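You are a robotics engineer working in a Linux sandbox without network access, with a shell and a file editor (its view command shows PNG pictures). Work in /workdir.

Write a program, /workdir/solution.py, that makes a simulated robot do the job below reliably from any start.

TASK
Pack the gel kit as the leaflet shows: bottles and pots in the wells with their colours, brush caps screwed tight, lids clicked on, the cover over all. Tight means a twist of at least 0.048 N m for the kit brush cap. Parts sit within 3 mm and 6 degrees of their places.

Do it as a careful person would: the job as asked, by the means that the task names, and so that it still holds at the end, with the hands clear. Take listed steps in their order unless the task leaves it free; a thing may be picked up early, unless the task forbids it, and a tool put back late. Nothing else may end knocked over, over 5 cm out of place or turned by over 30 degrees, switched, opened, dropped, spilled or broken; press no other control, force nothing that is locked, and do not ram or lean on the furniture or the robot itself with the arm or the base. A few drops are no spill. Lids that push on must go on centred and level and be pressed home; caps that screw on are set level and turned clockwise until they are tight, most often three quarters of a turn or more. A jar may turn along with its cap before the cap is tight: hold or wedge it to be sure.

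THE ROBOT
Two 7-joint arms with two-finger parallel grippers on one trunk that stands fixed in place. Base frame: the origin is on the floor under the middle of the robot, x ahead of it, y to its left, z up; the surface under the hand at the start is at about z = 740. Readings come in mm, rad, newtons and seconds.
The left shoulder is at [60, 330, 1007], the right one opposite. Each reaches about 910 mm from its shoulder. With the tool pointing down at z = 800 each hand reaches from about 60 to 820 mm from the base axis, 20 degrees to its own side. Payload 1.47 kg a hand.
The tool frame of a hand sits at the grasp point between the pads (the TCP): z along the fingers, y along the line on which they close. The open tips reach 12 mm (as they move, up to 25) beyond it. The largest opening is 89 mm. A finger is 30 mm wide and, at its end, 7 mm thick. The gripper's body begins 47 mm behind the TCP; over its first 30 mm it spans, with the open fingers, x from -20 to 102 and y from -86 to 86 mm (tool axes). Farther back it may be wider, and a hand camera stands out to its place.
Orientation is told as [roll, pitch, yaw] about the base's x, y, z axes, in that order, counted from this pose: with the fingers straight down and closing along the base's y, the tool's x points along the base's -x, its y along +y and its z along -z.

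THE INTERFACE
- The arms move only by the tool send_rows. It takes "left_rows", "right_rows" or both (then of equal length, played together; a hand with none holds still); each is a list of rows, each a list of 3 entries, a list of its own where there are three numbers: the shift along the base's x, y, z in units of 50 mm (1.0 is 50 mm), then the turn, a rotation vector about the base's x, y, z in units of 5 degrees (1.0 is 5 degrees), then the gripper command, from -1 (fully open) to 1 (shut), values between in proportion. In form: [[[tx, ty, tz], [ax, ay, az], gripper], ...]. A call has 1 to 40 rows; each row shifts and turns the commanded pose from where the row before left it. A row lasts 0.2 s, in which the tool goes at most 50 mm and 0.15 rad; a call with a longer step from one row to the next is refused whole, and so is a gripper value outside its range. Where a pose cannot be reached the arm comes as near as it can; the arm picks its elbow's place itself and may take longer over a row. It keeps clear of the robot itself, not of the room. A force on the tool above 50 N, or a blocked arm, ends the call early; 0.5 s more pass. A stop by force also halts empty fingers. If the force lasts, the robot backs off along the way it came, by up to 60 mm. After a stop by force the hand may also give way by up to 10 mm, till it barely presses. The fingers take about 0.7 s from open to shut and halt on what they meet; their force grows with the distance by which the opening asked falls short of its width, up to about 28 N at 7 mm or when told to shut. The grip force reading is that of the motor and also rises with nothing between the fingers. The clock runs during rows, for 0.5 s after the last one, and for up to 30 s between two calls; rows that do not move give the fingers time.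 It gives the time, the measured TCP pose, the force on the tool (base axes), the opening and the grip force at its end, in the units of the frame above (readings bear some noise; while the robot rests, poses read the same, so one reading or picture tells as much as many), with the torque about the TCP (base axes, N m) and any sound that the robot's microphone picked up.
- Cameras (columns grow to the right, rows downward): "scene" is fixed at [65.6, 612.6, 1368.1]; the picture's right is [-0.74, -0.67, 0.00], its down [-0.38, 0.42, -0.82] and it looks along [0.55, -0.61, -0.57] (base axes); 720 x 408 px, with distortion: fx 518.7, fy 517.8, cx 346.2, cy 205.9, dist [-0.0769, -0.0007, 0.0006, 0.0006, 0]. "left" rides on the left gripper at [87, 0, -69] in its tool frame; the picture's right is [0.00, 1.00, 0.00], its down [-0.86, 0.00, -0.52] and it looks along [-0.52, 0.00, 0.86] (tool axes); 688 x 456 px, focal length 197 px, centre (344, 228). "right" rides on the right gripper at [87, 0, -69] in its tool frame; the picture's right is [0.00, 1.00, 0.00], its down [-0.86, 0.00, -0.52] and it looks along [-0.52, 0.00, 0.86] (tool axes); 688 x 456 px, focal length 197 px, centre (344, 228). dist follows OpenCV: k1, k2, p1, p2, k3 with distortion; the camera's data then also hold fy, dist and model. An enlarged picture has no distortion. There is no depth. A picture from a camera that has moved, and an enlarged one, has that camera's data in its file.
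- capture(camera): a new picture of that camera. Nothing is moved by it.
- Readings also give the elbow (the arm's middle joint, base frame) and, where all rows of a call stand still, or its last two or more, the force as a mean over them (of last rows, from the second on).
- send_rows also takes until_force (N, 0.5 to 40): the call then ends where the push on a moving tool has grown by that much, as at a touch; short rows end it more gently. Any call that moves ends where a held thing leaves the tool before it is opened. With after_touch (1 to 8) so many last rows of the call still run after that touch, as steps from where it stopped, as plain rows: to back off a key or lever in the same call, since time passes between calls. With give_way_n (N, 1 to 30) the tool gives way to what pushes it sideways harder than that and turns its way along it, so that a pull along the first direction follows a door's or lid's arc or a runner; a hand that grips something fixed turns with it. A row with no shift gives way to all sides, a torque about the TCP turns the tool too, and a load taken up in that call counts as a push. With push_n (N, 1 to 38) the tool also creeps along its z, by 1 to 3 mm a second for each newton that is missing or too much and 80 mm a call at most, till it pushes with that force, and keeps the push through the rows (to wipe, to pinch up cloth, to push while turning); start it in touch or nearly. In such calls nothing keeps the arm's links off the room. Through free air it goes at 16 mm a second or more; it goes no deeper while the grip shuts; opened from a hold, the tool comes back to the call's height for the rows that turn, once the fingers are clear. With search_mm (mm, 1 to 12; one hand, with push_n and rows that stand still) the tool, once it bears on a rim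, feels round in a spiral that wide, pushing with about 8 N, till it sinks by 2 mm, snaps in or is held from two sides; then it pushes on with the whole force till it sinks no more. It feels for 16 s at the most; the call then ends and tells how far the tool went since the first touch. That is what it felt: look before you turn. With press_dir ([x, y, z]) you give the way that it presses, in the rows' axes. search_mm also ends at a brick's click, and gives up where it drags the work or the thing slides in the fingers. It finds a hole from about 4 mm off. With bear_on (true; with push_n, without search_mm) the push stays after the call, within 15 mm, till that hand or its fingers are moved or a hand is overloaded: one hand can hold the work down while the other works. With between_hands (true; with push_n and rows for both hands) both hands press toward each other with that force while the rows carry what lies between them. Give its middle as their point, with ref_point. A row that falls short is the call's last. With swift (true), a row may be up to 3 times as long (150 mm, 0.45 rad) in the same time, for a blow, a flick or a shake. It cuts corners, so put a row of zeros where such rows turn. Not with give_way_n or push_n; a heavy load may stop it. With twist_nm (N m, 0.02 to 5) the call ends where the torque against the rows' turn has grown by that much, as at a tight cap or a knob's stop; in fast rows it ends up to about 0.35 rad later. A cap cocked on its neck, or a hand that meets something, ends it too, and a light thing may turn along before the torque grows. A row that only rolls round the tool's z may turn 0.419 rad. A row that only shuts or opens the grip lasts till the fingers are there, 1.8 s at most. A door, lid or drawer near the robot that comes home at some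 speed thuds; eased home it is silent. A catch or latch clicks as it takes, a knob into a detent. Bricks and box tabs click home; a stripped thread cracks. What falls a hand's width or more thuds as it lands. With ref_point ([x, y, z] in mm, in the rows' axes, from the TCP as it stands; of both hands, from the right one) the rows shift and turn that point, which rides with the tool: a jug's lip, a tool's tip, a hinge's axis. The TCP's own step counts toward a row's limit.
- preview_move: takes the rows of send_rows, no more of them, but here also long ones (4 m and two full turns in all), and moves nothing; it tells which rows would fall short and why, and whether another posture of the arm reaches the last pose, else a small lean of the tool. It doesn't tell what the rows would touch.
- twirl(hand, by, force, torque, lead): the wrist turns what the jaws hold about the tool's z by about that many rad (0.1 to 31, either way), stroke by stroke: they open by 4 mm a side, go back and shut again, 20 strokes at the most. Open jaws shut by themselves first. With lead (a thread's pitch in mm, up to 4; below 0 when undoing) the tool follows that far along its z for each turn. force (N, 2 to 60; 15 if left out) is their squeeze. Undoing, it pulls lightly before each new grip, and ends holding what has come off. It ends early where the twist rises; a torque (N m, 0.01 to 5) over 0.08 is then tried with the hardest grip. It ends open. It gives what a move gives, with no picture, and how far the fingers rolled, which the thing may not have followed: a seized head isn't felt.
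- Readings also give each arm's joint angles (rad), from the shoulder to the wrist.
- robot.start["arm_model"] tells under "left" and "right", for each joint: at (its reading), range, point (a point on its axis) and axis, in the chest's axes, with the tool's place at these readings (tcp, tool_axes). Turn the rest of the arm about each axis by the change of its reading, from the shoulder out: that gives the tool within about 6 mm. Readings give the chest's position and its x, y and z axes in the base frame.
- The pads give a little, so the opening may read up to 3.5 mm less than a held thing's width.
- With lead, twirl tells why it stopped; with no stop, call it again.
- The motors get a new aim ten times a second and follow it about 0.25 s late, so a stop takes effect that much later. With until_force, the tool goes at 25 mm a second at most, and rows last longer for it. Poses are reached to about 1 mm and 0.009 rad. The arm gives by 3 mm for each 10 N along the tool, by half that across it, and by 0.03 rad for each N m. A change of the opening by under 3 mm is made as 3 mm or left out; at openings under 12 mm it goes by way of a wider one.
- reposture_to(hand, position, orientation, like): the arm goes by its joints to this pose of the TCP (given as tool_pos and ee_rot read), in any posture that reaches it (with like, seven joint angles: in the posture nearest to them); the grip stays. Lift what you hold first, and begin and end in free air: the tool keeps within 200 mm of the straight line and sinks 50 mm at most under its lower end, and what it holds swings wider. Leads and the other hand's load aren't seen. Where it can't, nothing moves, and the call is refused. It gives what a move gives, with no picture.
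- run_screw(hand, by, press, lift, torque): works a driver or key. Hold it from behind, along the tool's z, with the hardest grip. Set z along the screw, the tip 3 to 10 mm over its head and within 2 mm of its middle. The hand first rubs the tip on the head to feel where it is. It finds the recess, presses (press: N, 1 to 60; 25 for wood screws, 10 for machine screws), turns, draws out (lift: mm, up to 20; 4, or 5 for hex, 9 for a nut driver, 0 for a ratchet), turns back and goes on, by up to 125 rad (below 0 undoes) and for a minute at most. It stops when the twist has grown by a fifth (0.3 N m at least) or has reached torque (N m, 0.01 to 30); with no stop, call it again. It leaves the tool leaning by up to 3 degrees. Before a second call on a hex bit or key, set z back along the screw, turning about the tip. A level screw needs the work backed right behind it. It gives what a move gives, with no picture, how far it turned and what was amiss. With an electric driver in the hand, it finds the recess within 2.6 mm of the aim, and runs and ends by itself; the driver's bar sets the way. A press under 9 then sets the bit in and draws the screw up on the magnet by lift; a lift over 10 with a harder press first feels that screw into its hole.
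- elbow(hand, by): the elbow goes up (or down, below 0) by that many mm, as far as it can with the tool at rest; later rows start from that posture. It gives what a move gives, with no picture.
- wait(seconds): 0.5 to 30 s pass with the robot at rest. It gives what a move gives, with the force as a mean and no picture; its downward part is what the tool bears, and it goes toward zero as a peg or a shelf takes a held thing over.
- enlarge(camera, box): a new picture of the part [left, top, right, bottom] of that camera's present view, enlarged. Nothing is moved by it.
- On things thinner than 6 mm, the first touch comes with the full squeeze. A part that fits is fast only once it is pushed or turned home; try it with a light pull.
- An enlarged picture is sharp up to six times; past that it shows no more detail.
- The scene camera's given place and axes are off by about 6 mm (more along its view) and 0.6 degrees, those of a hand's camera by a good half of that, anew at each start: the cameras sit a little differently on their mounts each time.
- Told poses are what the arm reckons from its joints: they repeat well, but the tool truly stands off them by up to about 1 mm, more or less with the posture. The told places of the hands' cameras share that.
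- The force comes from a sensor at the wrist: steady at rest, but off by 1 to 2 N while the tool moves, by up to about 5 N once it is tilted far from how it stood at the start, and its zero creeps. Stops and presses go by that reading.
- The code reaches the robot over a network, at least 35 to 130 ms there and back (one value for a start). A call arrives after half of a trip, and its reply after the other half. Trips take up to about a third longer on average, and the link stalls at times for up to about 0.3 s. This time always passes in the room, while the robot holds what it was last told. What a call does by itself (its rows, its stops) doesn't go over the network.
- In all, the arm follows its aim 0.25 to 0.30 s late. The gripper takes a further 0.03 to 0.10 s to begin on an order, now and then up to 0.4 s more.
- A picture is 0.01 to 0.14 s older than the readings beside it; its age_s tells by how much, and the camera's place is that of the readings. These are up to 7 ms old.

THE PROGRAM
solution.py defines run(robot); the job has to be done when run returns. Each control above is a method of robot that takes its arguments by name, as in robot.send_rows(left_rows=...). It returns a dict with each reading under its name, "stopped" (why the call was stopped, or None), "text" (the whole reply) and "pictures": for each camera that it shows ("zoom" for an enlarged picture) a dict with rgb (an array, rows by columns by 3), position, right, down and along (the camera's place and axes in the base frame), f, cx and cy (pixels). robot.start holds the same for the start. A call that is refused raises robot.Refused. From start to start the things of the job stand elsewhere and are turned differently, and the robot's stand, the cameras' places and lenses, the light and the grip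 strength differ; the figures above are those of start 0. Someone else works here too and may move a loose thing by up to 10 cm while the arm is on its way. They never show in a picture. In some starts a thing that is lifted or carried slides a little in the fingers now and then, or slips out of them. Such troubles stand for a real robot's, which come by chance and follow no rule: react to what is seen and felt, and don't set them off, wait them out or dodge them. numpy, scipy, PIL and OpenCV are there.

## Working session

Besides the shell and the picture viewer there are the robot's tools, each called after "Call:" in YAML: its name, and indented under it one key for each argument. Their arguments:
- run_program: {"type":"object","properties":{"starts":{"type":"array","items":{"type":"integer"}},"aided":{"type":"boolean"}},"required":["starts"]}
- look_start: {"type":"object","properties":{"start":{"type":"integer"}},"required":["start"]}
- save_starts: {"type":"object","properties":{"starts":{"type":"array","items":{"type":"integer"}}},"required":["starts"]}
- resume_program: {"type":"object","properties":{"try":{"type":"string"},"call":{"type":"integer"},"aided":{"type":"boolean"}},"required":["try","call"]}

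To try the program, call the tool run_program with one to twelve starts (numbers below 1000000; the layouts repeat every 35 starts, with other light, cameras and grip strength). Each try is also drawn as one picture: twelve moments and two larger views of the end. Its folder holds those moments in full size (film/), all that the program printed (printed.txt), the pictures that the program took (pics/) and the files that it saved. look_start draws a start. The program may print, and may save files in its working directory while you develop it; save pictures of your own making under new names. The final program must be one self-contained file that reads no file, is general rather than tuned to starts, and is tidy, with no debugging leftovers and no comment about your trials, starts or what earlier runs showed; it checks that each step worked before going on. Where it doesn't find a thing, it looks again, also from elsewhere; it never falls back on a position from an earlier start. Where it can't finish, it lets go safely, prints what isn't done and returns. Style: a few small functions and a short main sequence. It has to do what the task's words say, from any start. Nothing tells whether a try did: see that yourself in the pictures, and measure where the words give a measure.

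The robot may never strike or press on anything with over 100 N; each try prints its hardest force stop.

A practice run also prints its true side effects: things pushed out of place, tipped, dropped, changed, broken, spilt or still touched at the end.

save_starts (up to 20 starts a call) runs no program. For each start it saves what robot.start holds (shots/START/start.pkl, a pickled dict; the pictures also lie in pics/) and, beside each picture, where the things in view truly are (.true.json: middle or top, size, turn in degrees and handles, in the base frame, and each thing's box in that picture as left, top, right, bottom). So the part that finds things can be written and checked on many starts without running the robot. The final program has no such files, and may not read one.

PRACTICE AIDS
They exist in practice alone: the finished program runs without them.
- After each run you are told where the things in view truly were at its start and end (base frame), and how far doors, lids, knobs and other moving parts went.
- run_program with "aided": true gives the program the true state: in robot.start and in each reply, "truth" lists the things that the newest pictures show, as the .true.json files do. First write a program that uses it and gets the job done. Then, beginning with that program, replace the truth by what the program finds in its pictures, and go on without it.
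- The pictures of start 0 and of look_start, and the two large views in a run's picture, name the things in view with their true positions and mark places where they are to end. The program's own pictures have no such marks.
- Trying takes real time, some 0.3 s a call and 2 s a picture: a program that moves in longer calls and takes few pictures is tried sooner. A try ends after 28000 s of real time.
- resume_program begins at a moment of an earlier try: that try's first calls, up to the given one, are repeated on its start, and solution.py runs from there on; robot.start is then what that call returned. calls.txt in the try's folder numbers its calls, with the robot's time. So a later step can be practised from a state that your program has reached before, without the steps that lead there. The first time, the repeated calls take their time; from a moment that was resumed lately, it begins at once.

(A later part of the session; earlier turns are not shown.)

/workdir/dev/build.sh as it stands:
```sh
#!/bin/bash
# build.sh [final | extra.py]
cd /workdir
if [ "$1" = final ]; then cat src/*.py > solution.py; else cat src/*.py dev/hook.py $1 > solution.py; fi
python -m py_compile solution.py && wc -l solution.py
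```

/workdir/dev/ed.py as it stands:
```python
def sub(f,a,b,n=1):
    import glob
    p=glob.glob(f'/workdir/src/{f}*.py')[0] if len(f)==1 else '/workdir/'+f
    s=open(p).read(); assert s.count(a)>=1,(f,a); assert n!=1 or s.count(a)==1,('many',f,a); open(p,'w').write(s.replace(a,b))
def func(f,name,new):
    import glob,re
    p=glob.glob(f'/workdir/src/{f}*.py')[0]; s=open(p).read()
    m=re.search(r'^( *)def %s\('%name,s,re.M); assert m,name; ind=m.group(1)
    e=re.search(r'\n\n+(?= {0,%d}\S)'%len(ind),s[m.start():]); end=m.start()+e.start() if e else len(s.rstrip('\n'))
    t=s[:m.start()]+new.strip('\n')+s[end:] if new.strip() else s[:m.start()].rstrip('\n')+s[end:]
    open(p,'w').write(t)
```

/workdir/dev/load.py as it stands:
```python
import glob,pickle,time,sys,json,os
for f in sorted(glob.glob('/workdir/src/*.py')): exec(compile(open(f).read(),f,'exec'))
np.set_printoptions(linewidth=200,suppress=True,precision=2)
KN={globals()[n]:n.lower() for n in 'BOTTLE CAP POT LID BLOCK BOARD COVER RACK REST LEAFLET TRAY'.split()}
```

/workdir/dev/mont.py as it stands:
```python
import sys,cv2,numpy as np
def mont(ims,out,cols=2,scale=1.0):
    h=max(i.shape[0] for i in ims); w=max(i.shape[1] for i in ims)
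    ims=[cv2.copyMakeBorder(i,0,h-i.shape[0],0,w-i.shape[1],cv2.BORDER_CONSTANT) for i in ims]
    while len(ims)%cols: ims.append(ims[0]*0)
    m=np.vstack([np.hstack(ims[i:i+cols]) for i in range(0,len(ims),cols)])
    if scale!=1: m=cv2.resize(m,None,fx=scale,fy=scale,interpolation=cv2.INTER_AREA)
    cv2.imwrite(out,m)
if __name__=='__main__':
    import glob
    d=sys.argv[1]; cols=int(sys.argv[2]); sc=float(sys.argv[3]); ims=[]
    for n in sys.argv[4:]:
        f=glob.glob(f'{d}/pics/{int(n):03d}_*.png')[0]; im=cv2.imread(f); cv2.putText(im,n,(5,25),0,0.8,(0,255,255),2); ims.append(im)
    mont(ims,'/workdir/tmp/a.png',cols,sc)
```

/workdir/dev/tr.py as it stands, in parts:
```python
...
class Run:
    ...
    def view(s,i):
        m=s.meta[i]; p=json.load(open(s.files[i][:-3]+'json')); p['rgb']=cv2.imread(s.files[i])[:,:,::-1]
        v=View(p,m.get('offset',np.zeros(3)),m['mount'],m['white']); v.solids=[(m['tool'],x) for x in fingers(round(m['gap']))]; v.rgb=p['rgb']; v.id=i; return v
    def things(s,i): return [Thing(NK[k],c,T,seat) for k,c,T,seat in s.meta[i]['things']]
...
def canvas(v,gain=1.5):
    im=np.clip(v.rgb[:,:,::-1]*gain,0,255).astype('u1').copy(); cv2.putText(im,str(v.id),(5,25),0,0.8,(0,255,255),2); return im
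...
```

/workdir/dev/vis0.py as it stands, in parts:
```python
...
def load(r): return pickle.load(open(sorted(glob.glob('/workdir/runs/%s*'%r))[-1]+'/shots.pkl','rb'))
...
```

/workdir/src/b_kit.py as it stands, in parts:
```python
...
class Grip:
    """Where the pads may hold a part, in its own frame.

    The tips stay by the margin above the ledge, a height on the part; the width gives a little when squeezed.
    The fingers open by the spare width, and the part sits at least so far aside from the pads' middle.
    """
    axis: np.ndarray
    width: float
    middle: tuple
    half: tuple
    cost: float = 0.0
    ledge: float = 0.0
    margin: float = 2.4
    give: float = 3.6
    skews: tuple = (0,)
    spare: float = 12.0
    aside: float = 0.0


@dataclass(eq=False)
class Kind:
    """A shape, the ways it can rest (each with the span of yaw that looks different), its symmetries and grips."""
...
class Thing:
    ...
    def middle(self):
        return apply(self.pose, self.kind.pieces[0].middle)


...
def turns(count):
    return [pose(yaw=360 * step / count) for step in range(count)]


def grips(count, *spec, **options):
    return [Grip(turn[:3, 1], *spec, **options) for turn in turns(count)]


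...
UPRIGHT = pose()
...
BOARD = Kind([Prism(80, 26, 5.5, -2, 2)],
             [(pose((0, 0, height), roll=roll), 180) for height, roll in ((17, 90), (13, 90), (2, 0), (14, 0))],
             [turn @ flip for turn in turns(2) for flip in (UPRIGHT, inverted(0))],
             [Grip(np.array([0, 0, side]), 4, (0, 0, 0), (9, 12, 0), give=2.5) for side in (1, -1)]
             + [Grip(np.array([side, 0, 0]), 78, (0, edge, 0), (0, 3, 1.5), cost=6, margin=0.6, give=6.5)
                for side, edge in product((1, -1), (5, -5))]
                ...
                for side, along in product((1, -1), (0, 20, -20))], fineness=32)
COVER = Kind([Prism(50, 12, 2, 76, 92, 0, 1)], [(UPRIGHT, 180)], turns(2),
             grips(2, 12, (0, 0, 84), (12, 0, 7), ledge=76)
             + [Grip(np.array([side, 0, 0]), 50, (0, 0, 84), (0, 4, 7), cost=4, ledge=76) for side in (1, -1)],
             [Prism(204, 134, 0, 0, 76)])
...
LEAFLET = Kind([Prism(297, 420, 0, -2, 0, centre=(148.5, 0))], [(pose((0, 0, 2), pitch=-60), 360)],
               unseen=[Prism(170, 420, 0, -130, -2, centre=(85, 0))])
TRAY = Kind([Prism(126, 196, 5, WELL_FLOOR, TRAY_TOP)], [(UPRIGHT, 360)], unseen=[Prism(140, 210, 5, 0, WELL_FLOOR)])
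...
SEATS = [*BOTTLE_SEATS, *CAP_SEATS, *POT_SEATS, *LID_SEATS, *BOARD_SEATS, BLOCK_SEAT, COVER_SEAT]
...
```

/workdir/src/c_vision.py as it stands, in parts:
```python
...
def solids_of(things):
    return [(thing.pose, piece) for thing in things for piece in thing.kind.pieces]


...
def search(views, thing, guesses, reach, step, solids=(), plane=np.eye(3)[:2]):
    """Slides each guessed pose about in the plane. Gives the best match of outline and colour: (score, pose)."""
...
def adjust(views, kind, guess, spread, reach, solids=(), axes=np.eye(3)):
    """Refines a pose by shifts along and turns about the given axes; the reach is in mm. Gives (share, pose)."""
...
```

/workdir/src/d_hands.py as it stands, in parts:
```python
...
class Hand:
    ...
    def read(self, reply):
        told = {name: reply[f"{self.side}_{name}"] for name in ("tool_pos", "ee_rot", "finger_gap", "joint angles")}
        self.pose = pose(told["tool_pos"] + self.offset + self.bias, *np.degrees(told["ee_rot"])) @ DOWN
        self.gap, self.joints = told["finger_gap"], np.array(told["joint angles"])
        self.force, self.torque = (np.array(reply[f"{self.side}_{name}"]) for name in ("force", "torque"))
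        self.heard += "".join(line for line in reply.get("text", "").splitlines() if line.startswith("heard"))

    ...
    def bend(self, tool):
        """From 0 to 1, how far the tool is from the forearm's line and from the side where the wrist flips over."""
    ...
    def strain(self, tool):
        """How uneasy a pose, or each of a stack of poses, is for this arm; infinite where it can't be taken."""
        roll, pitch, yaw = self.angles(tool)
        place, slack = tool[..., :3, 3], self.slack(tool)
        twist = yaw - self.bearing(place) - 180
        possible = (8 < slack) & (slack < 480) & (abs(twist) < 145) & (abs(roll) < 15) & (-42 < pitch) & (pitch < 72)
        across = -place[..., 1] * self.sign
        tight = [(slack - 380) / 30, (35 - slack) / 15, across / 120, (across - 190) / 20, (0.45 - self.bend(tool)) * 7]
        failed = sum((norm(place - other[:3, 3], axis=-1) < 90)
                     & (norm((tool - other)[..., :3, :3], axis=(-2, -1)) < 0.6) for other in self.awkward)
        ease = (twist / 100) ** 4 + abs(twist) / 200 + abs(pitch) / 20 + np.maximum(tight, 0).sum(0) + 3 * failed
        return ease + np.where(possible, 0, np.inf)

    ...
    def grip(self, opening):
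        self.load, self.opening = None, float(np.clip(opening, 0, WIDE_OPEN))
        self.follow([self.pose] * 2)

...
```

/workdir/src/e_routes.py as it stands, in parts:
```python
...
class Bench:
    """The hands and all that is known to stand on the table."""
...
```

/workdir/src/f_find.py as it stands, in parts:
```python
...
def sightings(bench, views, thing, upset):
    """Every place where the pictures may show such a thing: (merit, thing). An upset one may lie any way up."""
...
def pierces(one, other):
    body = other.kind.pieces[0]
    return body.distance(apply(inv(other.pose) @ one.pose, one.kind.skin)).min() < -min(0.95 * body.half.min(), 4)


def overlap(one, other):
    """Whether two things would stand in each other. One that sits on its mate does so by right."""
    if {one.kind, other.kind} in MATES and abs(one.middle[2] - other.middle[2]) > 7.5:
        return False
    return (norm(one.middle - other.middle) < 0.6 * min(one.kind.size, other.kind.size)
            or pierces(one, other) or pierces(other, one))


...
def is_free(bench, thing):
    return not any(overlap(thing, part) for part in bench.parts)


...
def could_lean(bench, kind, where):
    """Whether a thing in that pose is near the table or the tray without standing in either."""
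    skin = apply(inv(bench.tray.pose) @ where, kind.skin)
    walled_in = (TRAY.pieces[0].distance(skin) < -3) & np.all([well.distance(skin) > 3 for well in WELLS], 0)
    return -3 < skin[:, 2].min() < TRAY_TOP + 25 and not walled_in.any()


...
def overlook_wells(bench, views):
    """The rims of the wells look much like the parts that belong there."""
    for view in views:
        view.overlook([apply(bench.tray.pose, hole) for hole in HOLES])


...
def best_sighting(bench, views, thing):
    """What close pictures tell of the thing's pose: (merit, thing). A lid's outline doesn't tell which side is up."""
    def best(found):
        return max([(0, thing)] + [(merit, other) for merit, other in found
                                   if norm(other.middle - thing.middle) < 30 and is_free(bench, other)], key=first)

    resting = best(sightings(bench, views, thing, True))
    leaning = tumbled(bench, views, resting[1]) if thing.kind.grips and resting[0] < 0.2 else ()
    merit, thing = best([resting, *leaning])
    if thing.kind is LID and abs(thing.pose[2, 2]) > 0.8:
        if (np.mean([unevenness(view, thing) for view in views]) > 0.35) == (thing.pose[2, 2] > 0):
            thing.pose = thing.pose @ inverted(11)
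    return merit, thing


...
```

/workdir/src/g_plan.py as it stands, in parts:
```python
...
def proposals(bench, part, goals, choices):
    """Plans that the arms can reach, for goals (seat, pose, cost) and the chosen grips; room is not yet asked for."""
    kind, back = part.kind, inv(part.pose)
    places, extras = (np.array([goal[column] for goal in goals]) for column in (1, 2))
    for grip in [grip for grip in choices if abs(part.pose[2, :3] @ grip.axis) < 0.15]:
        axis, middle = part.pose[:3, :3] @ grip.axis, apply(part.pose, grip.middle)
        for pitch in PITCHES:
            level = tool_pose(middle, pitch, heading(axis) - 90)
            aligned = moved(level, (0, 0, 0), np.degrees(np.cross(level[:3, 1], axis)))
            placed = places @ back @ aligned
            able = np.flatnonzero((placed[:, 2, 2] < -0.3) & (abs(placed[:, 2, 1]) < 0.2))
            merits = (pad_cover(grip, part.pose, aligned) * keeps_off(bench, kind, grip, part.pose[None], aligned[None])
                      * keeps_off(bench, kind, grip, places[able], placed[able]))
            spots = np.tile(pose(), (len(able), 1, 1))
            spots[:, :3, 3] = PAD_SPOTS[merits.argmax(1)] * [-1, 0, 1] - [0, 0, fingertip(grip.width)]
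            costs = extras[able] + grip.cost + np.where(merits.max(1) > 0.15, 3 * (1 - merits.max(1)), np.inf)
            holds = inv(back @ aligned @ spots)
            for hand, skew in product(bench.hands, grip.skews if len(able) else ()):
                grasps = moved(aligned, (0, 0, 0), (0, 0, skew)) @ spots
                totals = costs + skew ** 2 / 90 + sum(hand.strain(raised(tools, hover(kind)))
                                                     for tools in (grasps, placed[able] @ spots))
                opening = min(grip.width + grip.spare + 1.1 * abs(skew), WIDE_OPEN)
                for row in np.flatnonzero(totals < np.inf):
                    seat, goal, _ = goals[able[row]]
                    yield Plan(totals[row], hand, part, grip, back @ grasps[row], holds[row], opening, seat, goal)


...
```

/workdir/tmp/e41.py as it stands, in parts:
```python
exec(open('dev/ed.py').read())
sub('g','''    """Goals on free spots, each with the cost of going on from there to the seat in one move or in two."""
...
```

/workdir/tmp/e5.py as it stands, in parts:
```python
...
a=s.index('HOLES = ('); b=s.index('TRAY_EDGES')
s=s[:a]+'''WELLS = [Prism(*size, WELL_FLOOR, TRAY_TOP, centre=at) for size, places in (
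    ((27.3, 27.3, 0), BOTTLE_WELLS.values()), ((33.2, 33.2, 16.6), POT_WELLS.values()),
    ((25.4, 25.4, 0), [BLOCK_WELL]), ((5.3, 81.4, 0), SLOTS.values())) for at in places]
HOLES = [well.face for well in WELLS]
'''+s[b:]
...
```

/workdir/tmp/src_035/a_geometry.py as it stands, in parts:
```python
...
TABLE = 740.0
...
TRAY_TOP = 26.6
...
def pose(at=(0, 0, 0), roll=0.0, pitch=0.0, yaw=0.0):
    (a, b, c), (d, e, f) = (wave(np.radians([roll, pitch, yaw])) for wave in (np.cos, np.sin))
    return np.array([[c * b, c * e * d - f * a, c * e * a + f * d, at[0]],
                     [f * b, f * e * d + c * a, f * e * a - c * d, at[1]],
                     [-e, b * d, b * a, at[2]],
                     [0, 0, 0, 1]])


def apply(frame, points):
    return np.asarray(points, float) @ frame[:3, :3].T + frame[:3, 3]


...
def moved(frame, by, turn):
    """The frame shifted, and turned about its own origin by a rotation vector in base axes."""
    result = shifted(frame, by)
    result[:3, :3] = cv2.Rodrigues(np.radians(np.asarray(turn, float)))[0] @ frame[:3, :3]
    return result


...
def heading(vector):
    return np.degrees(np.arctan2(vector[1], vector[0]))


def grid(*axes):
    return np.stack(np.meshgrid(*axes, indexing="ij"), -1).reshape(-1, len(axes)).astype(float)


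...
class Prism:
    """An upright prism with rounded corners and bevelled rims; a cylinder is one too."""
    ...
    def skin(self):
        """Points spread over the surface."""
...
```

Call:
run_program:
  starts: [113,114,115,116,117,118]
  aided: true

```text
start 113: the program ran to its end; ended at 7418 s after 3409 calls; force stops 0; side effects: none; picture: runs/037_start113/film.png
truly, at the start (base frame, mm): red kit bottle middle [627.0, -52.0, 760.0], turned 42.0 degrees; pink kit bottle middle [623.0, 33.0, 760.0], turned -98.0 degrees; purple kit bottle middle [544.0, 155.0, 760.0], turned -55.0 degrees; teal kit bottle middle [615.0, 166.0, 760.0], turned 82.0 degrees; gold glitter pot middle [603.0, -441.0, 755.0], turned -30.0 degrees; silver glitter pot middle [749.0, -334.0, 755.0], turned 16.0 degrees; blue glitter pot middle [858.0, -18.0, 755.0], turned -54.0 degrees; buffing block middle [613.0, -153.0, 768.0], turned 70.0 degrees; mini emery board middle [558.0, 17.0, 757.0], turned -91.0 degrees; mini emery board middle [557.0, -87.0, 757.0], turned -91.0 degrees; clear kit cover middle [743.0, 197.0, 786.0], turned -105.0 degrees; kit brush cap middle [565.0, -311.0, 749.0], turned -156.0 degrees; kit brush cap middle [731.0, -233.0, 749.0], turned -70.0 degrees; kit brush cap middle [863.0, -136.0, 749.0], turned 100.0 degrees; kit brush cap middle [914.0, -361.0, 749.0], turned -39.0 degrees; pot lid middle [598.0, -222.0, 745.0], turned -108.0 degrees
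truly, at the end (base frame, mm): red kit bottle middle [770.0, 22.0, 772.0], turned -89.0 degrees; pink kit bottle middle [770.0, -26.0, 772.0], turned -89.0 degrees; purple kit bottle middle [770.0, -74.0, 772.0], turned -90.0 degrees; teal kit bottle middle [770.0, -121.0, 772.0], turned -90.0 degrees; gold glitter pot middle [725.0, 22.0, 767.0], turned -48.0 degrees; silver glitter pot middle [725.0, -25.0, 767.0], turned 13.0 degrees; blue glitter pot middle [725.0, -73.0, 767.0], turned -145.0 degrees; buffing block middle [725.0, -122.0, 779.0], turned 90.0 degrees; mini emery board middle [682.0, -96.0, 765.0], turned -90.0 degrees; mini emery board middle [683.0, -3.0, 765.0], turned -90.0 degrees; clear kit cover middle [821.0, 46.0, 807.0], turned -87.0 degrees; kit brush cap middle [770.0, -26.0, 787.0], turned 19.0 degrees; kit brush cap middle [770.0, -74.0, 787.0], turned 70.0 degrees; kit brush cap middle [770.0, -121.0, 787.0], turned 70.0 degrees; kit brush cap middle [770.0, 22.0, 787.0], turned 28.0 degrees; pot lid middle [725.0, -25.0, 781.0], turned 158.0 degrees
cover: a part is not where it was seen
cover: the part slipped out of the fingers (injected)
cover: no part for it is in sight and in reach
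cover: no part for it is in sight and in reach
cover: no part for it is in sight and in reach
cover: no part for it is in sight and in reach
cover: no part for it is in sight and in reach
cover: no part for it is in sight and in reach
cover: no part for it is in sight and in reach
cover: no part for it is in sight and in reach
cover: a part is not where it was seen
cover: no part for it is in sight and in reach
cover: no part for it is in sight and in reach
cover: no part for it is in sight and in reach
cover: no part for it is in sight and in reach
cover: no part for it is in sight and in reach
cover: no part for it is in sight and in reach
cover: no part for it is in sight and in reach
cover: no part for it is in sight and in reach
cover: no part for it is in sight and in reach
Gave up: too many setbacks
Not done: cover
clock 7418 wall 8972 cpu 2784 calls 3409

start 114: the program ran to its end; ended at 4127 s after 2375 calls; force stops 0; side effects: none; picture: runs/037_start114/film.png
truly, at the start (base frame, mm): red kit bottle middle [552.0, 364.0, 760.0], turned 82.0 degrees; pink kit bottle middle [534.0, 273.0, 760.0], turned 55.0 degrees; purple kit bottle middle [472.0, 252.0, 760.0], turned 63.0 degrees; teal kit bottle middle [566.0, 459.0, 760.0], turned -35.0 degrees; gold glitter pot middle [509.0, -279.0, 755.0], turned 111.0 degrees; silver glitter pot middle [607.0, -322.0, 755.0], turned -44.0 degrees; blue glitter pot middle [725.0, -405.0, 755.0], turned 81.0 degrees; buffing block middle [478.0, 101.0, 768.0], turned -143.0 degrees; mini emery board middle [543.0, 163.0, 757.0], turned -86.0 degrees; mini emery board middle [549.0, 60.0, 757.0], turned -86.0 degrees; clear kit cover middle [671.0, 281.0, 786.0], turned 90.0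 degrees; kit brush cap middle [831.0, -51.0, 749.0], turned -23.0 degrees; kit brush cap middle [517.0, -177.0, 749.0], turned -102.0 degrees; kit brush cap middle [752.0, -93.0, 749.0], turned -102.0 degrees; kit brush cap middle [682.0, -206.0, 749.0], turned -126.0 degrees; pot lid middle [549.0, -104.0, 745.0], turned -130.0 degrees
truly, at the end (base frame, mm): red kit bottle middle [721.0, 122.0, 772.0], turned -90.0 degrees; pink kit bottle middle [720.0, 74.0, 772.0], turned -93.0 degrees; purple kit bottle middle [720.0, 25.0, 772.0], turned -90.0 degrees; teal kit bottle middle [721.0, -23.0, 772.0], turned -90.0 degrees; gold glitter pot middle [674.0, 121.0, 767.0], turned -169.0 degrees; silver glitter pot middle [674.0, 73.0, 767.0], turned -43.0 degrees; blue glitter pot middle [675.0, 26.0, 767.0], turned 79.0 degrees; buffing block middle [674.0, -22.0, 779.0], turned -90.0 degrees; mini emery board middle [633.0, 3.0, 765.0], turned -90.0 degrees; mini emery board middle [633.0, 97.0, 765.0], turned -90.0 degrees; clear kit cover middle [720.0, 195.0, 802.0], turned 87.0 degrees; kit brush cap middle [721.0, -23.0, 787.0], turned 36.0 degrees; kit brush cap middle [721.0, 122.0, 787.0], turned 36.0 degrees; kit brush cap middle [720.0, 25.0, 787.0], turned 80.0 degrees; kit brush cap middle [720.0, 74.0, 787.0], turned 50.0 degrees; pot lid middle [674.0, 73.0, 781.0], turned -108.0 degrees
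pink bottle: the arm can't get there
lid on the silver pot: the fingers did not close on the part
cover: the part slipped out of the fingers (injected)
cover: the part slipped out of the fingers (injected)
cover: no part for it is in sight and in reach
cover: no part for it is in sight and in reach
cover: no part for it is in sight and in reach
cover: no part for it is in sight and in reach
cover: no part for it is in sight and in reach
cover: no part for it is in sight and in reach
cover: no part for it is in sight and in reach
cover: no part for it is in sight and in reach
cover: no part for it is in sight and in reach
cover: no part for it is in sight and in reach
cover: no part for it is in sight and in reach
cover: no part for it is in sight and in reach
cover: no part for it is in sight and in reach
cover: no part for it is in sight and in reach
cover: no part for it is in sight and in reach
cover: no part for it is in sight and in reach
cover: no part for it is in sight and in reach
cover: no part for it is in sight and in reach
Gave up: too many setbacks
Not done: cover
clock 4127 wall 5099 cpu 1310 calls 2375

start 115: the program ran to its end; ended at 2358 s after 1555 calls; force stops 0; side effects: none; picture: runs/037_start115/film.png
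truly, at the start (base frame, mm): red kit bottle middle [302.0, 268.0, 760.0], turned -65.0 degrees; pink kit bottle middle [609.0, 545.0, 760.0], turned 37.0 degrees; purple kit bottle middle [268.0, 384.0, 760.0], turned -16.0 degrees; teal kit bottle middle [340.0, 428.0, 760.0], turned 114.0 degrees; gold glitter pot middle [277.0, -56.0, 755.0], turned 35.0 degrees; silver glitter pot middle [457.0, -95.0, 755.0], turned -125.0 degrees; blue glitter pot middle [605.0, 188.0, 755.0], turned 116.0 degrees; buffing block middle [465.0, -8.0, 768.0], turned -44.0 degrees; mini emery board middle [272.0, 141.0, 757.0], turned -87.0 degrees; mini emery board middle [278.0, 37.0, 757.0], turned -87.0 degrees; clear kit cover middle [462.0, 396.0, 786.0], turned -85.0 degrees; kit brush cap middle [576.0, -285.0, 749.0], turned 23.0 degrees; kit brush cap middle [743.0, -225.0, 749.0], turned -65.0 degrees; kit brush cap middle [400.0, -188.0, 749.0], turned 143.0 degrees; kit brush cap middle [635.0, 4.0, 749.0], turned -69.0 degrees; pot lid middle [648.0, 118.0, 745.0], turned 22.0 degrees
truly, at the end (base frame, mm): red kit bottle middle [521.0, 222.0, 772.0], turned -91.0 degrees; pink kit bottle middle [521.0, 174.0, 772.0], turned -89.0 degrees; purple kit bottle middle [520.0, 126.0, 772.0], turned -91.0 degrees; teal kit bottle middle [521.0, 78.0, 772.0], turned -90.0 degrees; gold glitter pot middle [474.0, 222.0, 767.0], turned 77.0 degrees; silver glitter pot middle [476.0, 174.0, 767.0], turned -80.0 degrees; blue glitter pot middle [475.0, 126.0, 767.0], turned 131.0 degrees; buffing block middle [475.0, 78.0, 779.0], turned 0.0 degrees; mini emery board middle [433.0, 103.0, 765.0], turned -90.0 degrees; mini emery board middle [433.0, 196.0, 765.0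], turned -91.0 degrees; clear kit cover middle [425.0, 274.0, 807.0], turned -156.0 degrees; kit brush cap middle [521.0, 78.0, 787.0], turned 152.0 degrees; kit brush cap middle [520.0, 126.0, 787.0], turned 115.0 degrees; kit brush cap middle [521.0, 221.0, 787.0], turned 53.0 degrees; kit brush cap middle [521.0, 174.0, 787.0], turned 9.0 degrees; pot lid middle [474.0, 222.0, 781.0], turned 65.0 degrees
teal bottle: the arm can't get there
cover: the part slipped out of the fingers (injected)
cover: no part for it is in sight and in reach
cover: no part for it is in sight and in reach
cover: no part for it is in sight and in reach
cover: no part for it is in sight and in reach
cover: no part for it is in sight and in reach
cover: no part for it is in sight and in reach
cover: no part for it is in sight and in reach
cover: no part for it is in sight and in reach
cover: no part for it is in sight and in reach
cover: no part for it is in sight and in reach
cover: no part for it is in sight and in reach
cover: no part for it is in sight and in reach
cover: no part for it is in sight and in reach
cover: no part for it is in sight and in reach
cover: no part for it is in sight and in reach
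cover: no part for it is in sight and in reach
cover: no part for it is in sight and in reach
cover: no part for it is in sight and in reach
cover: no part for it is in sight and in reach
Gave up: too many setbacks
Not done: cover
clock 2358 wall 2850 cpu 501 calls 1555

start 116: the program ran to its end; ended at 8725 s after 4079 calls; force stops 0; side effects: none; picture: runs/037_start116/film.png
truly, at the start (base frame, mm): red kit bottle middle [717.0, 168.0, 760.0], turned -153.0 degrees; pink kit bottle middle [370.0, 357.0, 760.0], turned -4.0 degrees; purple kit bottle middle [515.0, 598.0, 760.0], turned 49.0 degrees; teal kit bottle middle [696.0, 260.0, 760.0], turned -105.0 degrees; gold glitter pot middle [498.0, -187.0, 755.0], turned -167.0 degrees; silver glitter pot middle [473.0, 72.0, 755.0], turned -177.0 degrees; blue glitter pot middle [538.0, -282.0, 755.0], turned -118.0 degrees; buffing block middle [446.0, -34.0, 768.0], turned 54.0 degrees; mini emery board middle [460.0, 284.0, 757.0], turned -105.0 degrees; mini emery board middle [432.0, 184.0, 757.0], turned -105.0 degrees; clear kit cover middle [666.0, 475.0, 786.0], turned -72.0 degrees; kit brush cap middle [427.0, -168.0, 749.0], turned -101.0 degrees; kit brush cap middle [579.0, -103.0, 749.0], turned 158.0 degrees; kit brush cap middle [735.0, -137.0, 749.0], turned 160.0 degrees; kit brush cap middle [474.0, -296.0, 749.0], turned 111.0 degrees; pot lid middle [421.0, -107.0, 745.0], turned 164.0 degrees
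truly, at the end (base frame, mm): red kit bottle middle [620.0, 171.0, 772.0], turned -90.0 degrees; pink kit bottle middle [620.0, 123.0, 772.0], turned -90.0 degrees; purple kit bottle middle [621.0, 76.0, 772.0], turned -91.0 degrees; teal kit bottle middle [620.0, 28.0, 772.0], turned -90.0 degrees; gold glitter pot middle [575.0, 171.0, 767.0], turned -137.0 degrees; silver glitter pot middle [575.0, 123.0, 767.0], turned -147.0 degrees; blue glitter pot middle [575.0, 75.0, 767.0], turned -125.0 degrees; buffing block middle [574.0, 27.0, 779.0], turned 90.0 degrees; mini emery board middle [533.0, 147.0, 765.0], turned 90.0 degrees; mini emery board middle [533.0, 53.0, 765.0], turned -90.0 degrees; clear kit cover middle [606.0, 203.0, 804.0], turned -85.0 degrees; kit brush cap middle [620.0, 171.0, 787.0], turned -157.0 degrees; kit brush cap middle [620.0, 123.0, 787.0], turned 25.0 degrees; kit brush cap middle [620.0, 28.0, 787.0], turned 47.0 degrees; kit brush cap middle [621.0, 76.0, 787.0], turned 35.0 degrees; pot lid middle [575.0, 123.0, 781.0], turned -153.0 degrees
lid on the blue pot: the part slipped out of the fingers
cover: the part slipped out of the fingers (injected)
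cover: no part for it is in sight and in reach
cover: no part for it is in sight and in reach
cover: no part for it is in sight and in reach
cover: no part for it is in sight and in reach
cover: no part for it is in sight and in reach
cover: no part for it is in sight and in reach
cover: no part for it is in sight and in reach
cover: no part for it is in sight and in reach
cover: no part for it is in sight and in reach
cover: no part for it is in sight and in reach
cover: no part for it is in sight and in reach
cover: no part for it is in sight and in reach
cover: no part for it is in sight and in reach
cover: no part for it is in sight and in reach
cover: no part for it is in sight and in reach
cover: no part for it is in sight and in reach
cover: no part for it is in sight and in reach
cover: no part for it is in sight and in reach
cover: no part for it is in sight and in reach
Gave up: too many setbacks
Not done: cover
clock 8725 wall 10715 cpu 3692 calls 4079

start 117: the program ran to its end; ended at 9549 s after 4223 calls; force stops 0; side effects: none; picture: runs/037_start117/film.png
truly, at the start (base frame, mm): red kit bottle middle [618.0, 413.0, 760.0], turned -155.0 degrees; pink kit bottle middle [448.0, 90.0, 760.0], turned -125.0 degrees; purple kit bottle middle [486.0, -237.0, 760.0], turned -89.0 degrees; teal kit bottle middle [630.0, 110.0, 760.0], turned 172.0 degrees; gold glitter pot middle [831.0, -375.0, 755.0], turned -14.0 degrees; silver glitter pot middle [764.0, -341.0, 755.0], turned 98.0 degrees; blue glitter pot middle [475.0, -11.0, 755.0], turned -74.0 degrees; buffing block middle [452.0, -461.0, 768.0], turned -172.0 degrees; mini emery board middle [384.0, 0.0, 757.0], turned -80.0 degrees; mini emery board middle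 [401.0, -102.0, 757.0], turned -80.0 degrees; clear kit cover middle [698.0, 271.0, 786.0], turned -176.0 degrees; kit brush cap middle [553.0, -392.0, 749.0], turned 145.0 degrees; kit brush cap middle [538.0, -270.0, 749.0], turned 175.0 degrees; kit brush cap middle [764.0, -256.0, 749.0], turned 4.0 degrees; kit brush cap middle [762.0, -445.0, 749.0], turned -18.0 degrees; pot lid middle [593.0, -310.0, 745.0], turned -21.0 degrees
truly, at the end (base frame, mm): red kit bottle middle [620.0, 22.0, 772.0], turned -91.0 degrees; pink kit bottle middle [620.0, -26.0, 772.0], turned -91.0 degrees; purple kit bottle middle [619.0, -73.0, 773.0], turned -90.0 degrees; teal kit bottle middle [619.0, -122.0, 772.0], turned -90.0 degrees; gold glitter pot middle [574.0, 23.0, 767.0], turned 1.0 degrees; silver glitter pot middle [574.0, -26.0, 767.0], turned 100.0 degrees; blue glitter pot middle [574.0, -74.0, 767.0], turned -125.0 degrees; buffing block middle [573.0, -122.0, 779.0], turned 180.0 degrees; mini emery board middle [532.0, -2.0, 765.0], turned -90.0 degrees; mini emery board middle [531.0, -96.0, 765.0], turned -90.0 degrees; clear kit cover middle [587.0, 13.0, 809.0], turned 99.0 degrees; kit brush cap middle [620.0, 22.0, 787.0], turned 47.0 degrees; kit brush cap middle [620.0, -26.0, 787.0], turned 20.0 degrees; kit brush cap middle [619.0, -122.0, 787.0], turned 39.0 degrees; kit brush cap middle [619.0, -73.0, 787.0], turned -9.0 degrees; pot lid middle [574.0, -26.0, 781.0], turned 26.0 degrees
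cover: the part slipped out of the fingers (injected)
cover: no part for it is in sight and in reach
cover: no part for it is in sight and in reach
cover: no part for it is in sight and in reach
cover: no part for it is in sight and in reach
cover: no part for it is in sight and in reach
cover: a part is not where it was seen
cover: no part for it is in sight and in reach
cover: a part is not where it was seen
cover: a part is not where it was seen
cover: a part is not where it was seen
cover: a part is not where it was seen
cover: no part for it is in sight and in reach
cover: no part for it is in sight and in reach
cover: no part for it is in sight and in reach
cover: no part for it is in sight and in reach
cover: no part for it is in sight and in reach
cover: no part for it is in sight and in reach
cover: no part for it is in sight and in reach
cover: a part is not where it was seen
Gave up: too many setbacks
Not done: cover
clock 9549 wall 11265 cpu 3879 calls 4223

start 118: the program ran to its end; ended at 8850 s after 4130 calls; force stops 0; side effects: none; picture: runs/037_start118/film.png
truly, at the start (base frame, mm): red kit bottle middle [603.0, 274.0, 760.0], turned 72.0 degrees; pink kit bottle middle [595.0, 220.0, 760.0], turned -137.0 degrees; purple kit bottle middle [625.0, -162.0, 760.0], turned 97.0 degrees; teal kit bottle middle [584.0, 418.0, 760.0], turned 124.0 degrees; gold glitter pot middle [566.0, -242.0, 755.0], turned -171.0 degrees; silver glitter pot middle [630.0, -373.0, 755.0], turned 61.0 degrees; blue glitter pot middle [790.0, 54.0, 755.0], turned -148.0 degrees; buffing block middle [440.0, -213.0, 768.0], turned -98.0 degrees; mini emery board middle [459.0, 123.0, 757.0], turned -82.0 degrees; mini emery board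 middle [473.0, 20.0, 757.0], turned -82.0 degrees; clear kit cover middle [734.0, 233.0, 786.0], turned 82.0 degrees; kit brush cap middle [839.0, -318.0, 749.0], turned -40.0 degrees; kit brush cap middle [678.0, -166.0, 749.0], turned -103.0 degrees; kit brush cap middle [754.0, -55.0, 749.0], turned 87.0 degrees; kit brush cap middle [486.0, -89.0, 749.0], turned 144.0 degrees; pot lid middle [571.0, -433.0, 745.0], turned 177.0 degrees
truly, at the end (base frame, mm): red kit bottle middle [670.0, 72.0, 772.0], turned -90.0 degrees; pink kit bottle middle [670.0, 24.0, 772.0], turned -90.0 degrees; purple kit bottle middle [670.0, -24.0, 772.0], turned -90.0 degrees; teal kit bottle middle [670.0, -78.0, 779.0], turned -90.0 degrees; gold glitter pot middle [625.0, 71.0, 767.0], turned -169.0 degrees; silver glitter pot middle [624.0, 24.0, 767.0], turned 60.0 degrees; blue glitter pot middle [625.0, -24.0, 767.0], turned -134.0 degrees; buffing block middle [624.0, -72.0, 780.0], turned -90.0 degrees; mini emery board middle [582.0, -46.0, 765.0], turned -90.0 degrees; mini emery board middle [582.0, 46.0, 765.0], turned -90.0 degrees; clear kit cover middle [655.0, 38.0, 821.0], turned 80.0 degrees; kit brush cap middle [670.0, -84.0, 793.0], turned 86.0 degrees; kit brush cap middle [670.0, 72.0, 787.0], turned 35.0 degrees; kit brush cap middle [670.0, 24.0, 787.0], turned 138.0 degrees; kit brush cap middle [670.0, -24.0, 787.0], turned 20.0 degrees; pot lid middle [625.0, 71.0, 781.0], turned -166.0 degrees
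cap on the pink bottle: the part slipped out of the fingers
Set down to be taken anew: the part has slid in the fingers
cover: the part slipped out of the fingers (injected)
cover: no part for it is in sight and in reach
cover: no part for it is in sight and in reach
cover: no part for it is in sight and in reach
cover: no part for it is in sight and in reach
cover: no part for it is in sight and in reach
cover: no part for it is in sight and in reach
cover: no part for it is in sight and in reach
cover: no part for it is in sight and in reach
cover: no part for it is in sight and in reach
cover: no part for it is in sight and in reach
cover: no part for it is in sight and in reach
cover: no part for it is in sight and in reach
cover: no part for it is in sight and in reach
cover: no part for it is in sight and in reach
cover: no part for it is in sight and in reach
cover: no part for it is in sight and in reach
cover: no part for it is in sight and in reach
cover: no part for it is in sight and in reach
cover: no part for it is in sight and in reach
Gave up: too many setbacks
Not done: cover
clock 8850 wall 10976 cpu 3848 calls 4130
```

```bash
cd /workdir; for s in 113 114 115 116 117 118; do echo "== $s"; grep -A400 "^DROP" runs/037_start$s/log.txt | grep -E "^DROP|^inspect|cover.*truth" | head -5 | cut -c1-220; python - <<E
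import pickle
t=pickle.load(open('runs/037_start$s/trace.pkl','rb'))
for i,m in sorted(t['views'].items())[::-1]:
    c=[k for k in m['truth'] or [] if 'cover' in k['name']]
    if c: print(i,{k:v for k,v in c[0].items() if k not in('box','name')}); break
E
done
```

```text
== 113
DROP gold cover at (766.5 49.3 869.9) y84.5 t0.1
inspect [931, 935] gold cover from (578.8 -3.5 740.0) y89.1 t0.0: 0.03 (619.5 -39.7 893.4) y122.2 t132.8 | no truth near
inspect [975, 979] gold cover from (823.2 66.0 740.0) y90.4 t0.0: 0.16 (887.5 58.1 900.0) y-174.4 t130.3 | no truth near
    0.16 gold cover (887.5 58.1 900.0) y-174.4 t130.3 | no truth near
inspect [1020, 1024] gold cover from (823.9 65.4 740.0) y90.1 t0.0: 0.15 (889.0 55.4 897.9) y-176.9 t129.8 | no truth near
3408 {'centre': [821.0, 46.0, 807.0], 'size': [204.0, 134.0, 92.0], 'yaw': -87.0, 'tilt': 11, 'foot_top_z': [740.0, 875.0]}
== 114
DROP gold cover at (672.3 230.4 850.0) y89.7 t0.2
inspect [933, 936] gold cover from (691.0 261.4 740.0) y91.1 t0.0: 0.68 (690.9 261.8 740.0) y90.9 t0.0 | truth clear kit cover err (-0.1 0.8 0.0) yaw 91.0 tilt 0
    0.68 gold cover (690.9 261.8 740.0) y90.9 t0.0 | truth clear kit cover err (-0.1 0.8 0.0) yaw 91.0 tilt 0
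confirm gold cover (691.3 262.4 740.0) y90.9 t0.0 | truth clear kit cover err (0.3 1.4 0.0) yaw 91.0 tilt 0
DROP gold cover at (689.1 210.0 850.0) y90.5 t0.1
2374 {'centre': [720.0, 195.0, 802.0], 'size': [204.0, 134.0, 92.0], 'yaw': 87.0, 'tilt': 8, 'foot_top_z': [740.0, 864.0]}
== 115
DROP gold cover at (468.0 314.3 850.0) y34.0 t0.2
inspect [775, 778] gold cover from (419.0 288.5 740.0) y24.5 t0.0: 0.19 (424.6 335.7 902.6) y15.6 t141.3 | no truth near
    0.19 gold cover (424.6 335.7 902.6) y15.6 t141.3 | no truth near
    0.13 gold cover (424.6 335.7 902.6) y15.6 t141.3 | no truth near
    0.18 gold cover (424.6 335.7 902.6) y15.6 t141.3 | no truth near
1554 {'centre': [425.0, 274.0, 807.0], 'size': [204.0, 134.0, 92.0], 'yaw': -156.0, 'tilt': 20, 'foot_top_z': [740.0, 873.0]}
== 116
DROP gold cover at (599.5 180.0 850.0) y93.7 t0.0
inspect [820, 824] gold cover from (443.2 168.6 740.0) y75.9 t0.0: 0.05 (441.0 201.2 896.6) y80.4 t152.0 | no truth near
inspect [827, 830] gold cover from (449.9 283.0 740.0) y74.9 t0.0: 0.05 (491.5 269.9 891.1) y-109.8 t158.1 | no truth near
inspect [871, 874] gold cover from (452.3 287.3 740.0) y75.0 t0.0: 0.03 (460.3 267.9 889.7) y-94.2 t145.9 | no truth near
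inspect [878, 881] gold cover from (665.9 -188.2 740.0) y89.7 t0.0: 0.02 (701.3 -232.9 878.9) y-78.2 t145.0 | no truth near
4078 {'centre': [606.0, 203.0, 804.0], 'size': [204.0, 134.0, 92.0], 'yaw': -85.0, 'tilt': 9, 'foot_top_z': [740.0, 869.0]}
== 117
DROP gold cover at (597.6 -4.3 850.0) y-76.9 t0.0
inspect [764, 767] gold cover from (674.6 -322.5 740.0) y89.8 t0.0: 0.03 (705.9 -333.8 885.2) y-86.4 t144.7 | no truth near
inspect [770, 773] gold cover from (649.5 -314.9 740.0) y89.9 t0.0: 0.03 (706.4 -333.3 881.0) y-87.4 t141.3 | no truth near
inspect [777, 781] gold cover from (393.5 -53.7 740.0) y99.7 t0.0: 0.06 (353.9 -53.8 890.4) y96.0 t157.9 | no truth near
inspect [823, 827] gold cover from (408.6 -31.6 740.0) y100.1 t0.0: 0.03 (462.3 -46.7 876.4) y147.6 t131.3 | no truth near
4221 {'centre': [587.0, 13.0, 809.0], 'size': [204.0, 134.0, 92.0], 'yaw': 99.0, 'tilt': 10, 'foot_top_z': [743.0, 875.0]}
== 118
DROP gold cover at (651.5 47.1 850.0) y88.5 t0.1
inspect [871, 874] gold cover from (450.9 137.8 740.0) y98.2 t0.0: 0.04 (430.0 148.3 888.1) y99.7 t163.8 | no truth near
inspect [877, 881] gold cover from (476.2 15.4 740.0) y97.7 t0.0: 0.04 (440.2 25.3 887.4) y94.8 t160.9 | no truth near
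inspect [885, 888] gold cover from (482.4 88.6 740.0) y97.4 t0.0: 0.02 (515.2 65.1 882.3) y-95.7 t140.9 | no truth near
inspect [929, 932] gold cover from (453.2 122.7 740.0) y98.7 t0.0: 0.05 (479.8 112.5 888.4) y-78.6 t141.7 | no truth near
4129 {'centre': [655.0, 38.0, 821.0], 'size': [204.0, 134.0, 92.0], 'yaw': 80.0, 'tilt': 19, 'foot_top_z': [740.0, 903.0]}
```

```bash
cd /workdir; cat > tmp/cv1.py <<'E'
exec(open('/workdir/dev/tr.py').read().split("if sys.argv[0]")[0])
ims=[]
for s,ids in ((113,[975,979]),(115,[775,778]),(114,None),(116,None),(117,None),(118,None)):
    r=Run('037_start%d'%s)
    if ids is None:
        drop=[l for l in open(r.d+'/log.txt')]
        k=max(i for i,l in enumerate(drop) if l.startswith('DROP'))
        vs=[int(l.split()[0][1:]) for l in drop[k:] if ' view ' in l][:12]
        ids=[vs[1]]; print(s,vs)
    for i in ids: ims.append(canvas(r.view(i),1.2))
mont(ims,'/workdir/tmp/a.png',3,0.75)
E
python tmp/cv1.py
```

```text
114 [952, 955, 958, 961, 964, 967, 971, 974, 977, 980, 983, 986]
116 [782, 785, 788, 791, 794, 797, 802, 805, 808, 811, 814, 817]
117 [726, 729, 732, 735, 738, 741, 746, 749, 752, 755, 758, 761]
118 [832, 835, 838, 841, 844, 847, 852, 855, 858, 861, 864, 867]
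```

View /workdir/tmp/a.png

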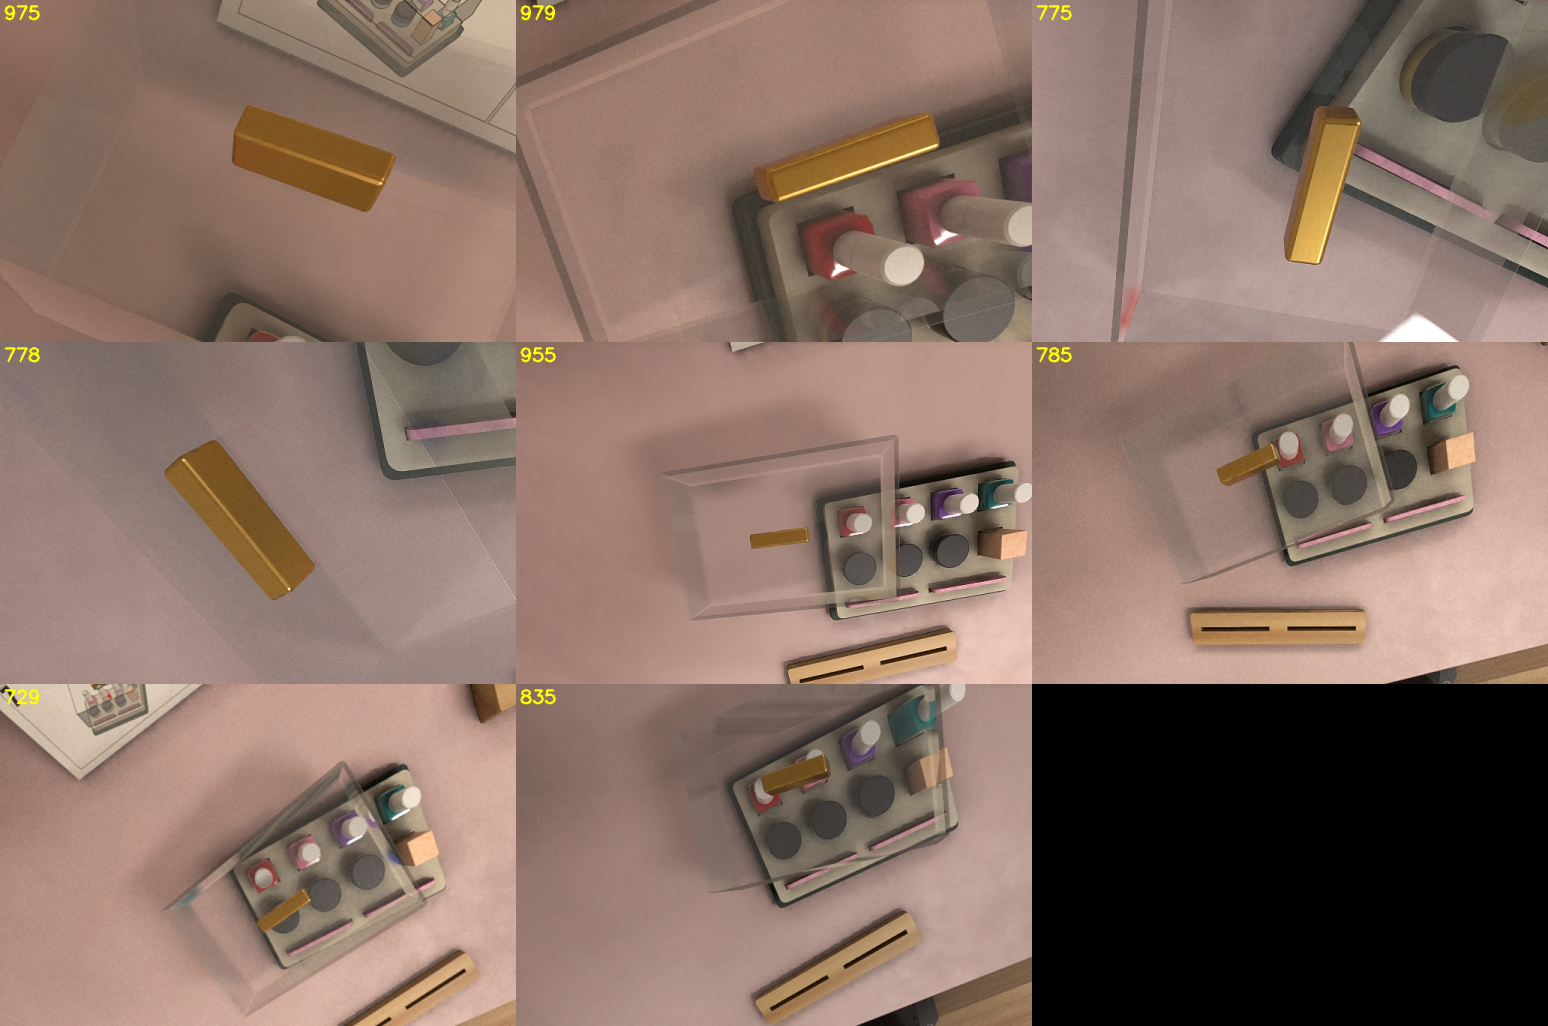

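```bash
cd /workdir; cat > tmp/e42.py <<'E'
exec(open('dev/ed.py').read())
sub('b','''    The fingers open by the spare width, and the part sits at least so far aside from the pads' middle.
''','''    The fingers open by the spare width, and the part sits at least so far aside from the pads' middle.
    The axis, along which they close, may slope by the lean.
''')
sub('b','''    aside: float = 0.0
''','''    aside: float = 0.0
    lean: float = 0.15
''')
sub('b','''COVER = Kind([Prism(50, 12, 2, 76, 92, 0, 1)], [(UPRIGHT, 180)], turns(2),
             grips(2, 12, (0, 0, 84), (12, 0, 7), ledge=76)
''','''COVER = Kind([Prism(50, 12, 2, 76, 92, 0, 1)], [(pose((0, 0, height)), 180) for height in range(0, 60, 10)], turns(2),
             grips(2, 12, (0, 0, 84), (12, 0, 7), ledge=76, spare=22, lean=0.55)
''')
sub('g','@ grip.axis) < 0.15]','@ grip.axis) < grip.lean]')
sub('d','''(abs(roll) < 15) & (-42''','''(abs(roll) < 35) & (-42''')
sub('d','''        tight = [(slack - 380) / 30, (35 - slack) / 15, across / 120, (across - 190) / 20, (0.45 - self.bend(tool)) * 7]
''','''        tight = [(slack - 380) / 30, (35 - slack) / 15, across / 120, (across - 190) / 20, (0.45 - self.bend(tool)) * 7,
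                 (abs(roll) - 12) / 2]
''')
func('f','turned','''def swivelled(thing, turn):
    """The thing's pose, turned about its middle by a rotation vector."""
    return pose(thing.middle) @ moved(pose(), (0, 0, 0), turn) @ pose(-thing.middle) @ thing.pose


def turned(thing, yaws):
    return [swivelled(thing, (0, 0, yaw)) for yaw in yaws]
''')
sub('f','''    """Whether two things would stand in each other. One that sits on its mate does so by right."""
''','''    """Whether two things would stand in each other. One may sit on its mate, and the hollow cover over any."""
''')
sub('f','''            or pierces(one, other) or pierces(other, one))''','''            or any(pierces(a, b) for a, b in ((one, other), (other, one)) if a.kind is not COVER))''')
sub('f','''    return -3 < skin[:, 2].min() < TRAY_TOP + 25 and not walled_in.any()
''','''    return -3 < skin[:, 2].min() < TRAY_TOP + 25 and not walled_in.any() or kind is COVER
''')
func('f','tumbled','''def leanings(thing):
    """Rough poses about the thing's middle, in one group for each way that its axis may point."""
    kind = thing.kind
    if kind is COVER:
        return [[swivelled(thing, turn)] for turn in grid(range(-30, 31, 10), range(-30, 31, 10), [0])]
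    spins = [0] if len(kind.twins) > 8 else range(0, 180 if kind is BOARD else 90, 30)
    spun = [pose(-kind.pieces[0].middle, yaw=spin) for spin in spins]
    return [pose(thing.middle, 0, tilt, yaw) @ spun for tilt, yaw in grid(range(0, 181, 20), range(0, 360, 20))]


def tumbled(bench, views, thing):
    """Fits of a thing that may lean on something or sit in a well: (merit, thing)."""
    kind, solids = thing.kind, solids_of(bench.things())
    rough = [search(views, thing, guesses, 10, 2, solids, np.eye(3)) for guesses in leanings(thing)]
    for _, place in sorted((found for found in rough if could_lean(bench, kind, found[1])), key=first)[-15:]:
        guesses = [swivelled(replace(thing, pose=place), turn) for turn in grid(*[(-8, 0, 8)] * 3)]
        place = search(views, thing, guesses, 3, 1, solids, np.eye(3))[1]
        share, place = adjust(views, kind, place, (2, 2, 2, 6, 6, 6), 2, solids)
        if could_lean(bench, kind, place):
            yield 0.7 * share * search(views, thing, [place], 1, 1, solids)[0], replace(thing, pose=place)
''')
sub('f','''    resting = best(sightings(bench, views, thing, True))
    leaning = tumbled(bench, views, resting[1]) if thing.kind.grips and resting[0] < 0.2 else ()
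    merit, thing = best([resting, *leaning])
''','''    merit, thing = best(sightings(bench, views, thing, True))
    if thing.kind is COVER and thing.pose[2, 3] > TABLE + 1:
        merit = 0
    if thing.kind.grips and merit < 0.2:
        merit, thing = best([(merit, thing), *tumbled(bench, views, thing)])
''')
E
python tmp/e42.py; dev/build.sh; cat dev/load.py; cat > tmp/cv2.py <<'E'
exec(open('/workdir/dev/tr.py').read().split("if sys.argv[0]")[0])
def bench_at(r,i):
    b=Bench.__new__(Bench); th=r.things(i); b.tray=[t for t in th if t.kind is TRAY][0]; b.leaflet=[t for t in th if t.kind is LEAFLET][0]
    b.parts=[t for t in th if t.kind not in(TRAY,LEAFLET,COVER)]; b.done=SEATS[:-1]; return b
def err(r,i,t):
    c=[k for k in r.meta[i]['truth'] if 'cover' in k['name']][0]
    return 'centre err %s tilt %.1f vs %s yaw %.1f vs %s'%((apply(t.pose,(0,0,46))-c['centre']).round(1),np.degrees(np.arccos(t.pose[2,2])),c['tilt'],heading(t.pose[:,0]),c['yaw'])
if __name__=='__main__':
  for s,ids in ((113,[975,979]),(115,[775,778]),(114,None),(116,None),(117,None),(118,None)):
    r=Run('037_start%d'%s)
    drop=[l for l in open(r.d+'/log.txt')]
    k=max(i for i,l in enumerate(drop) if l.startswith('DROP'))
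    vs=[int(l.split()[0][1:]) for l in drop[k:] if ' view ' in l][:12]
    b=bench_at(r,vs[-1]); views=[r.view(i) for i in vs]; overlook_wells(b,views); t0=time.time()
    f=sorted(sightings(b,views,Thing(COVER,'gold'),True),key=first,reverse=True)
    print(s,'%.0fs'%(time.time()-t0),[(round(m,2),t.middle.round().tolist(),is_free(b,t)) for m,t in f[:5]],err(r,vs[1],f[0][1]))
    if ids:
        views=[r.view(i) for i in ids]; overlook_wells(b,views); t0=time.time()
        m,t=best_sighting(b,views,f[0][1]); print('   close %.0fs'%(time.time()-t0),round(m,2),t.middle.round(),err(r,ids[0],t))
E
python tmp/cv2.py
```

```text
1838 solution.py
import glob,pickle,time,sys,json,os
for f in sorted(glob.glob('/workdir/src/*.py')): exec(compile(open(f).read(),f,'exec'))
np.set_printoptions(linewidth=200,suppress=True,precision=2)
KN={globals()[n]:n.lower() for n in 'BOTTLE CAP POT LID BLOCK BOARD COVER RACK REST LEAFLET TRAY'.split()}Traceback (most recent call last):
  File "/workdir/tmp/cv2.py", line 14, in <module>
    b=bench_at(r,vs[-1]); views=[r.view(i) for i in vs]; overlook_wells(b,views); t0=time.time()
                                 ~~~~~~^^^
  File "<string>", line 10, in view
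AttributeError: module 'cv2' has no attribute 'imread'
```

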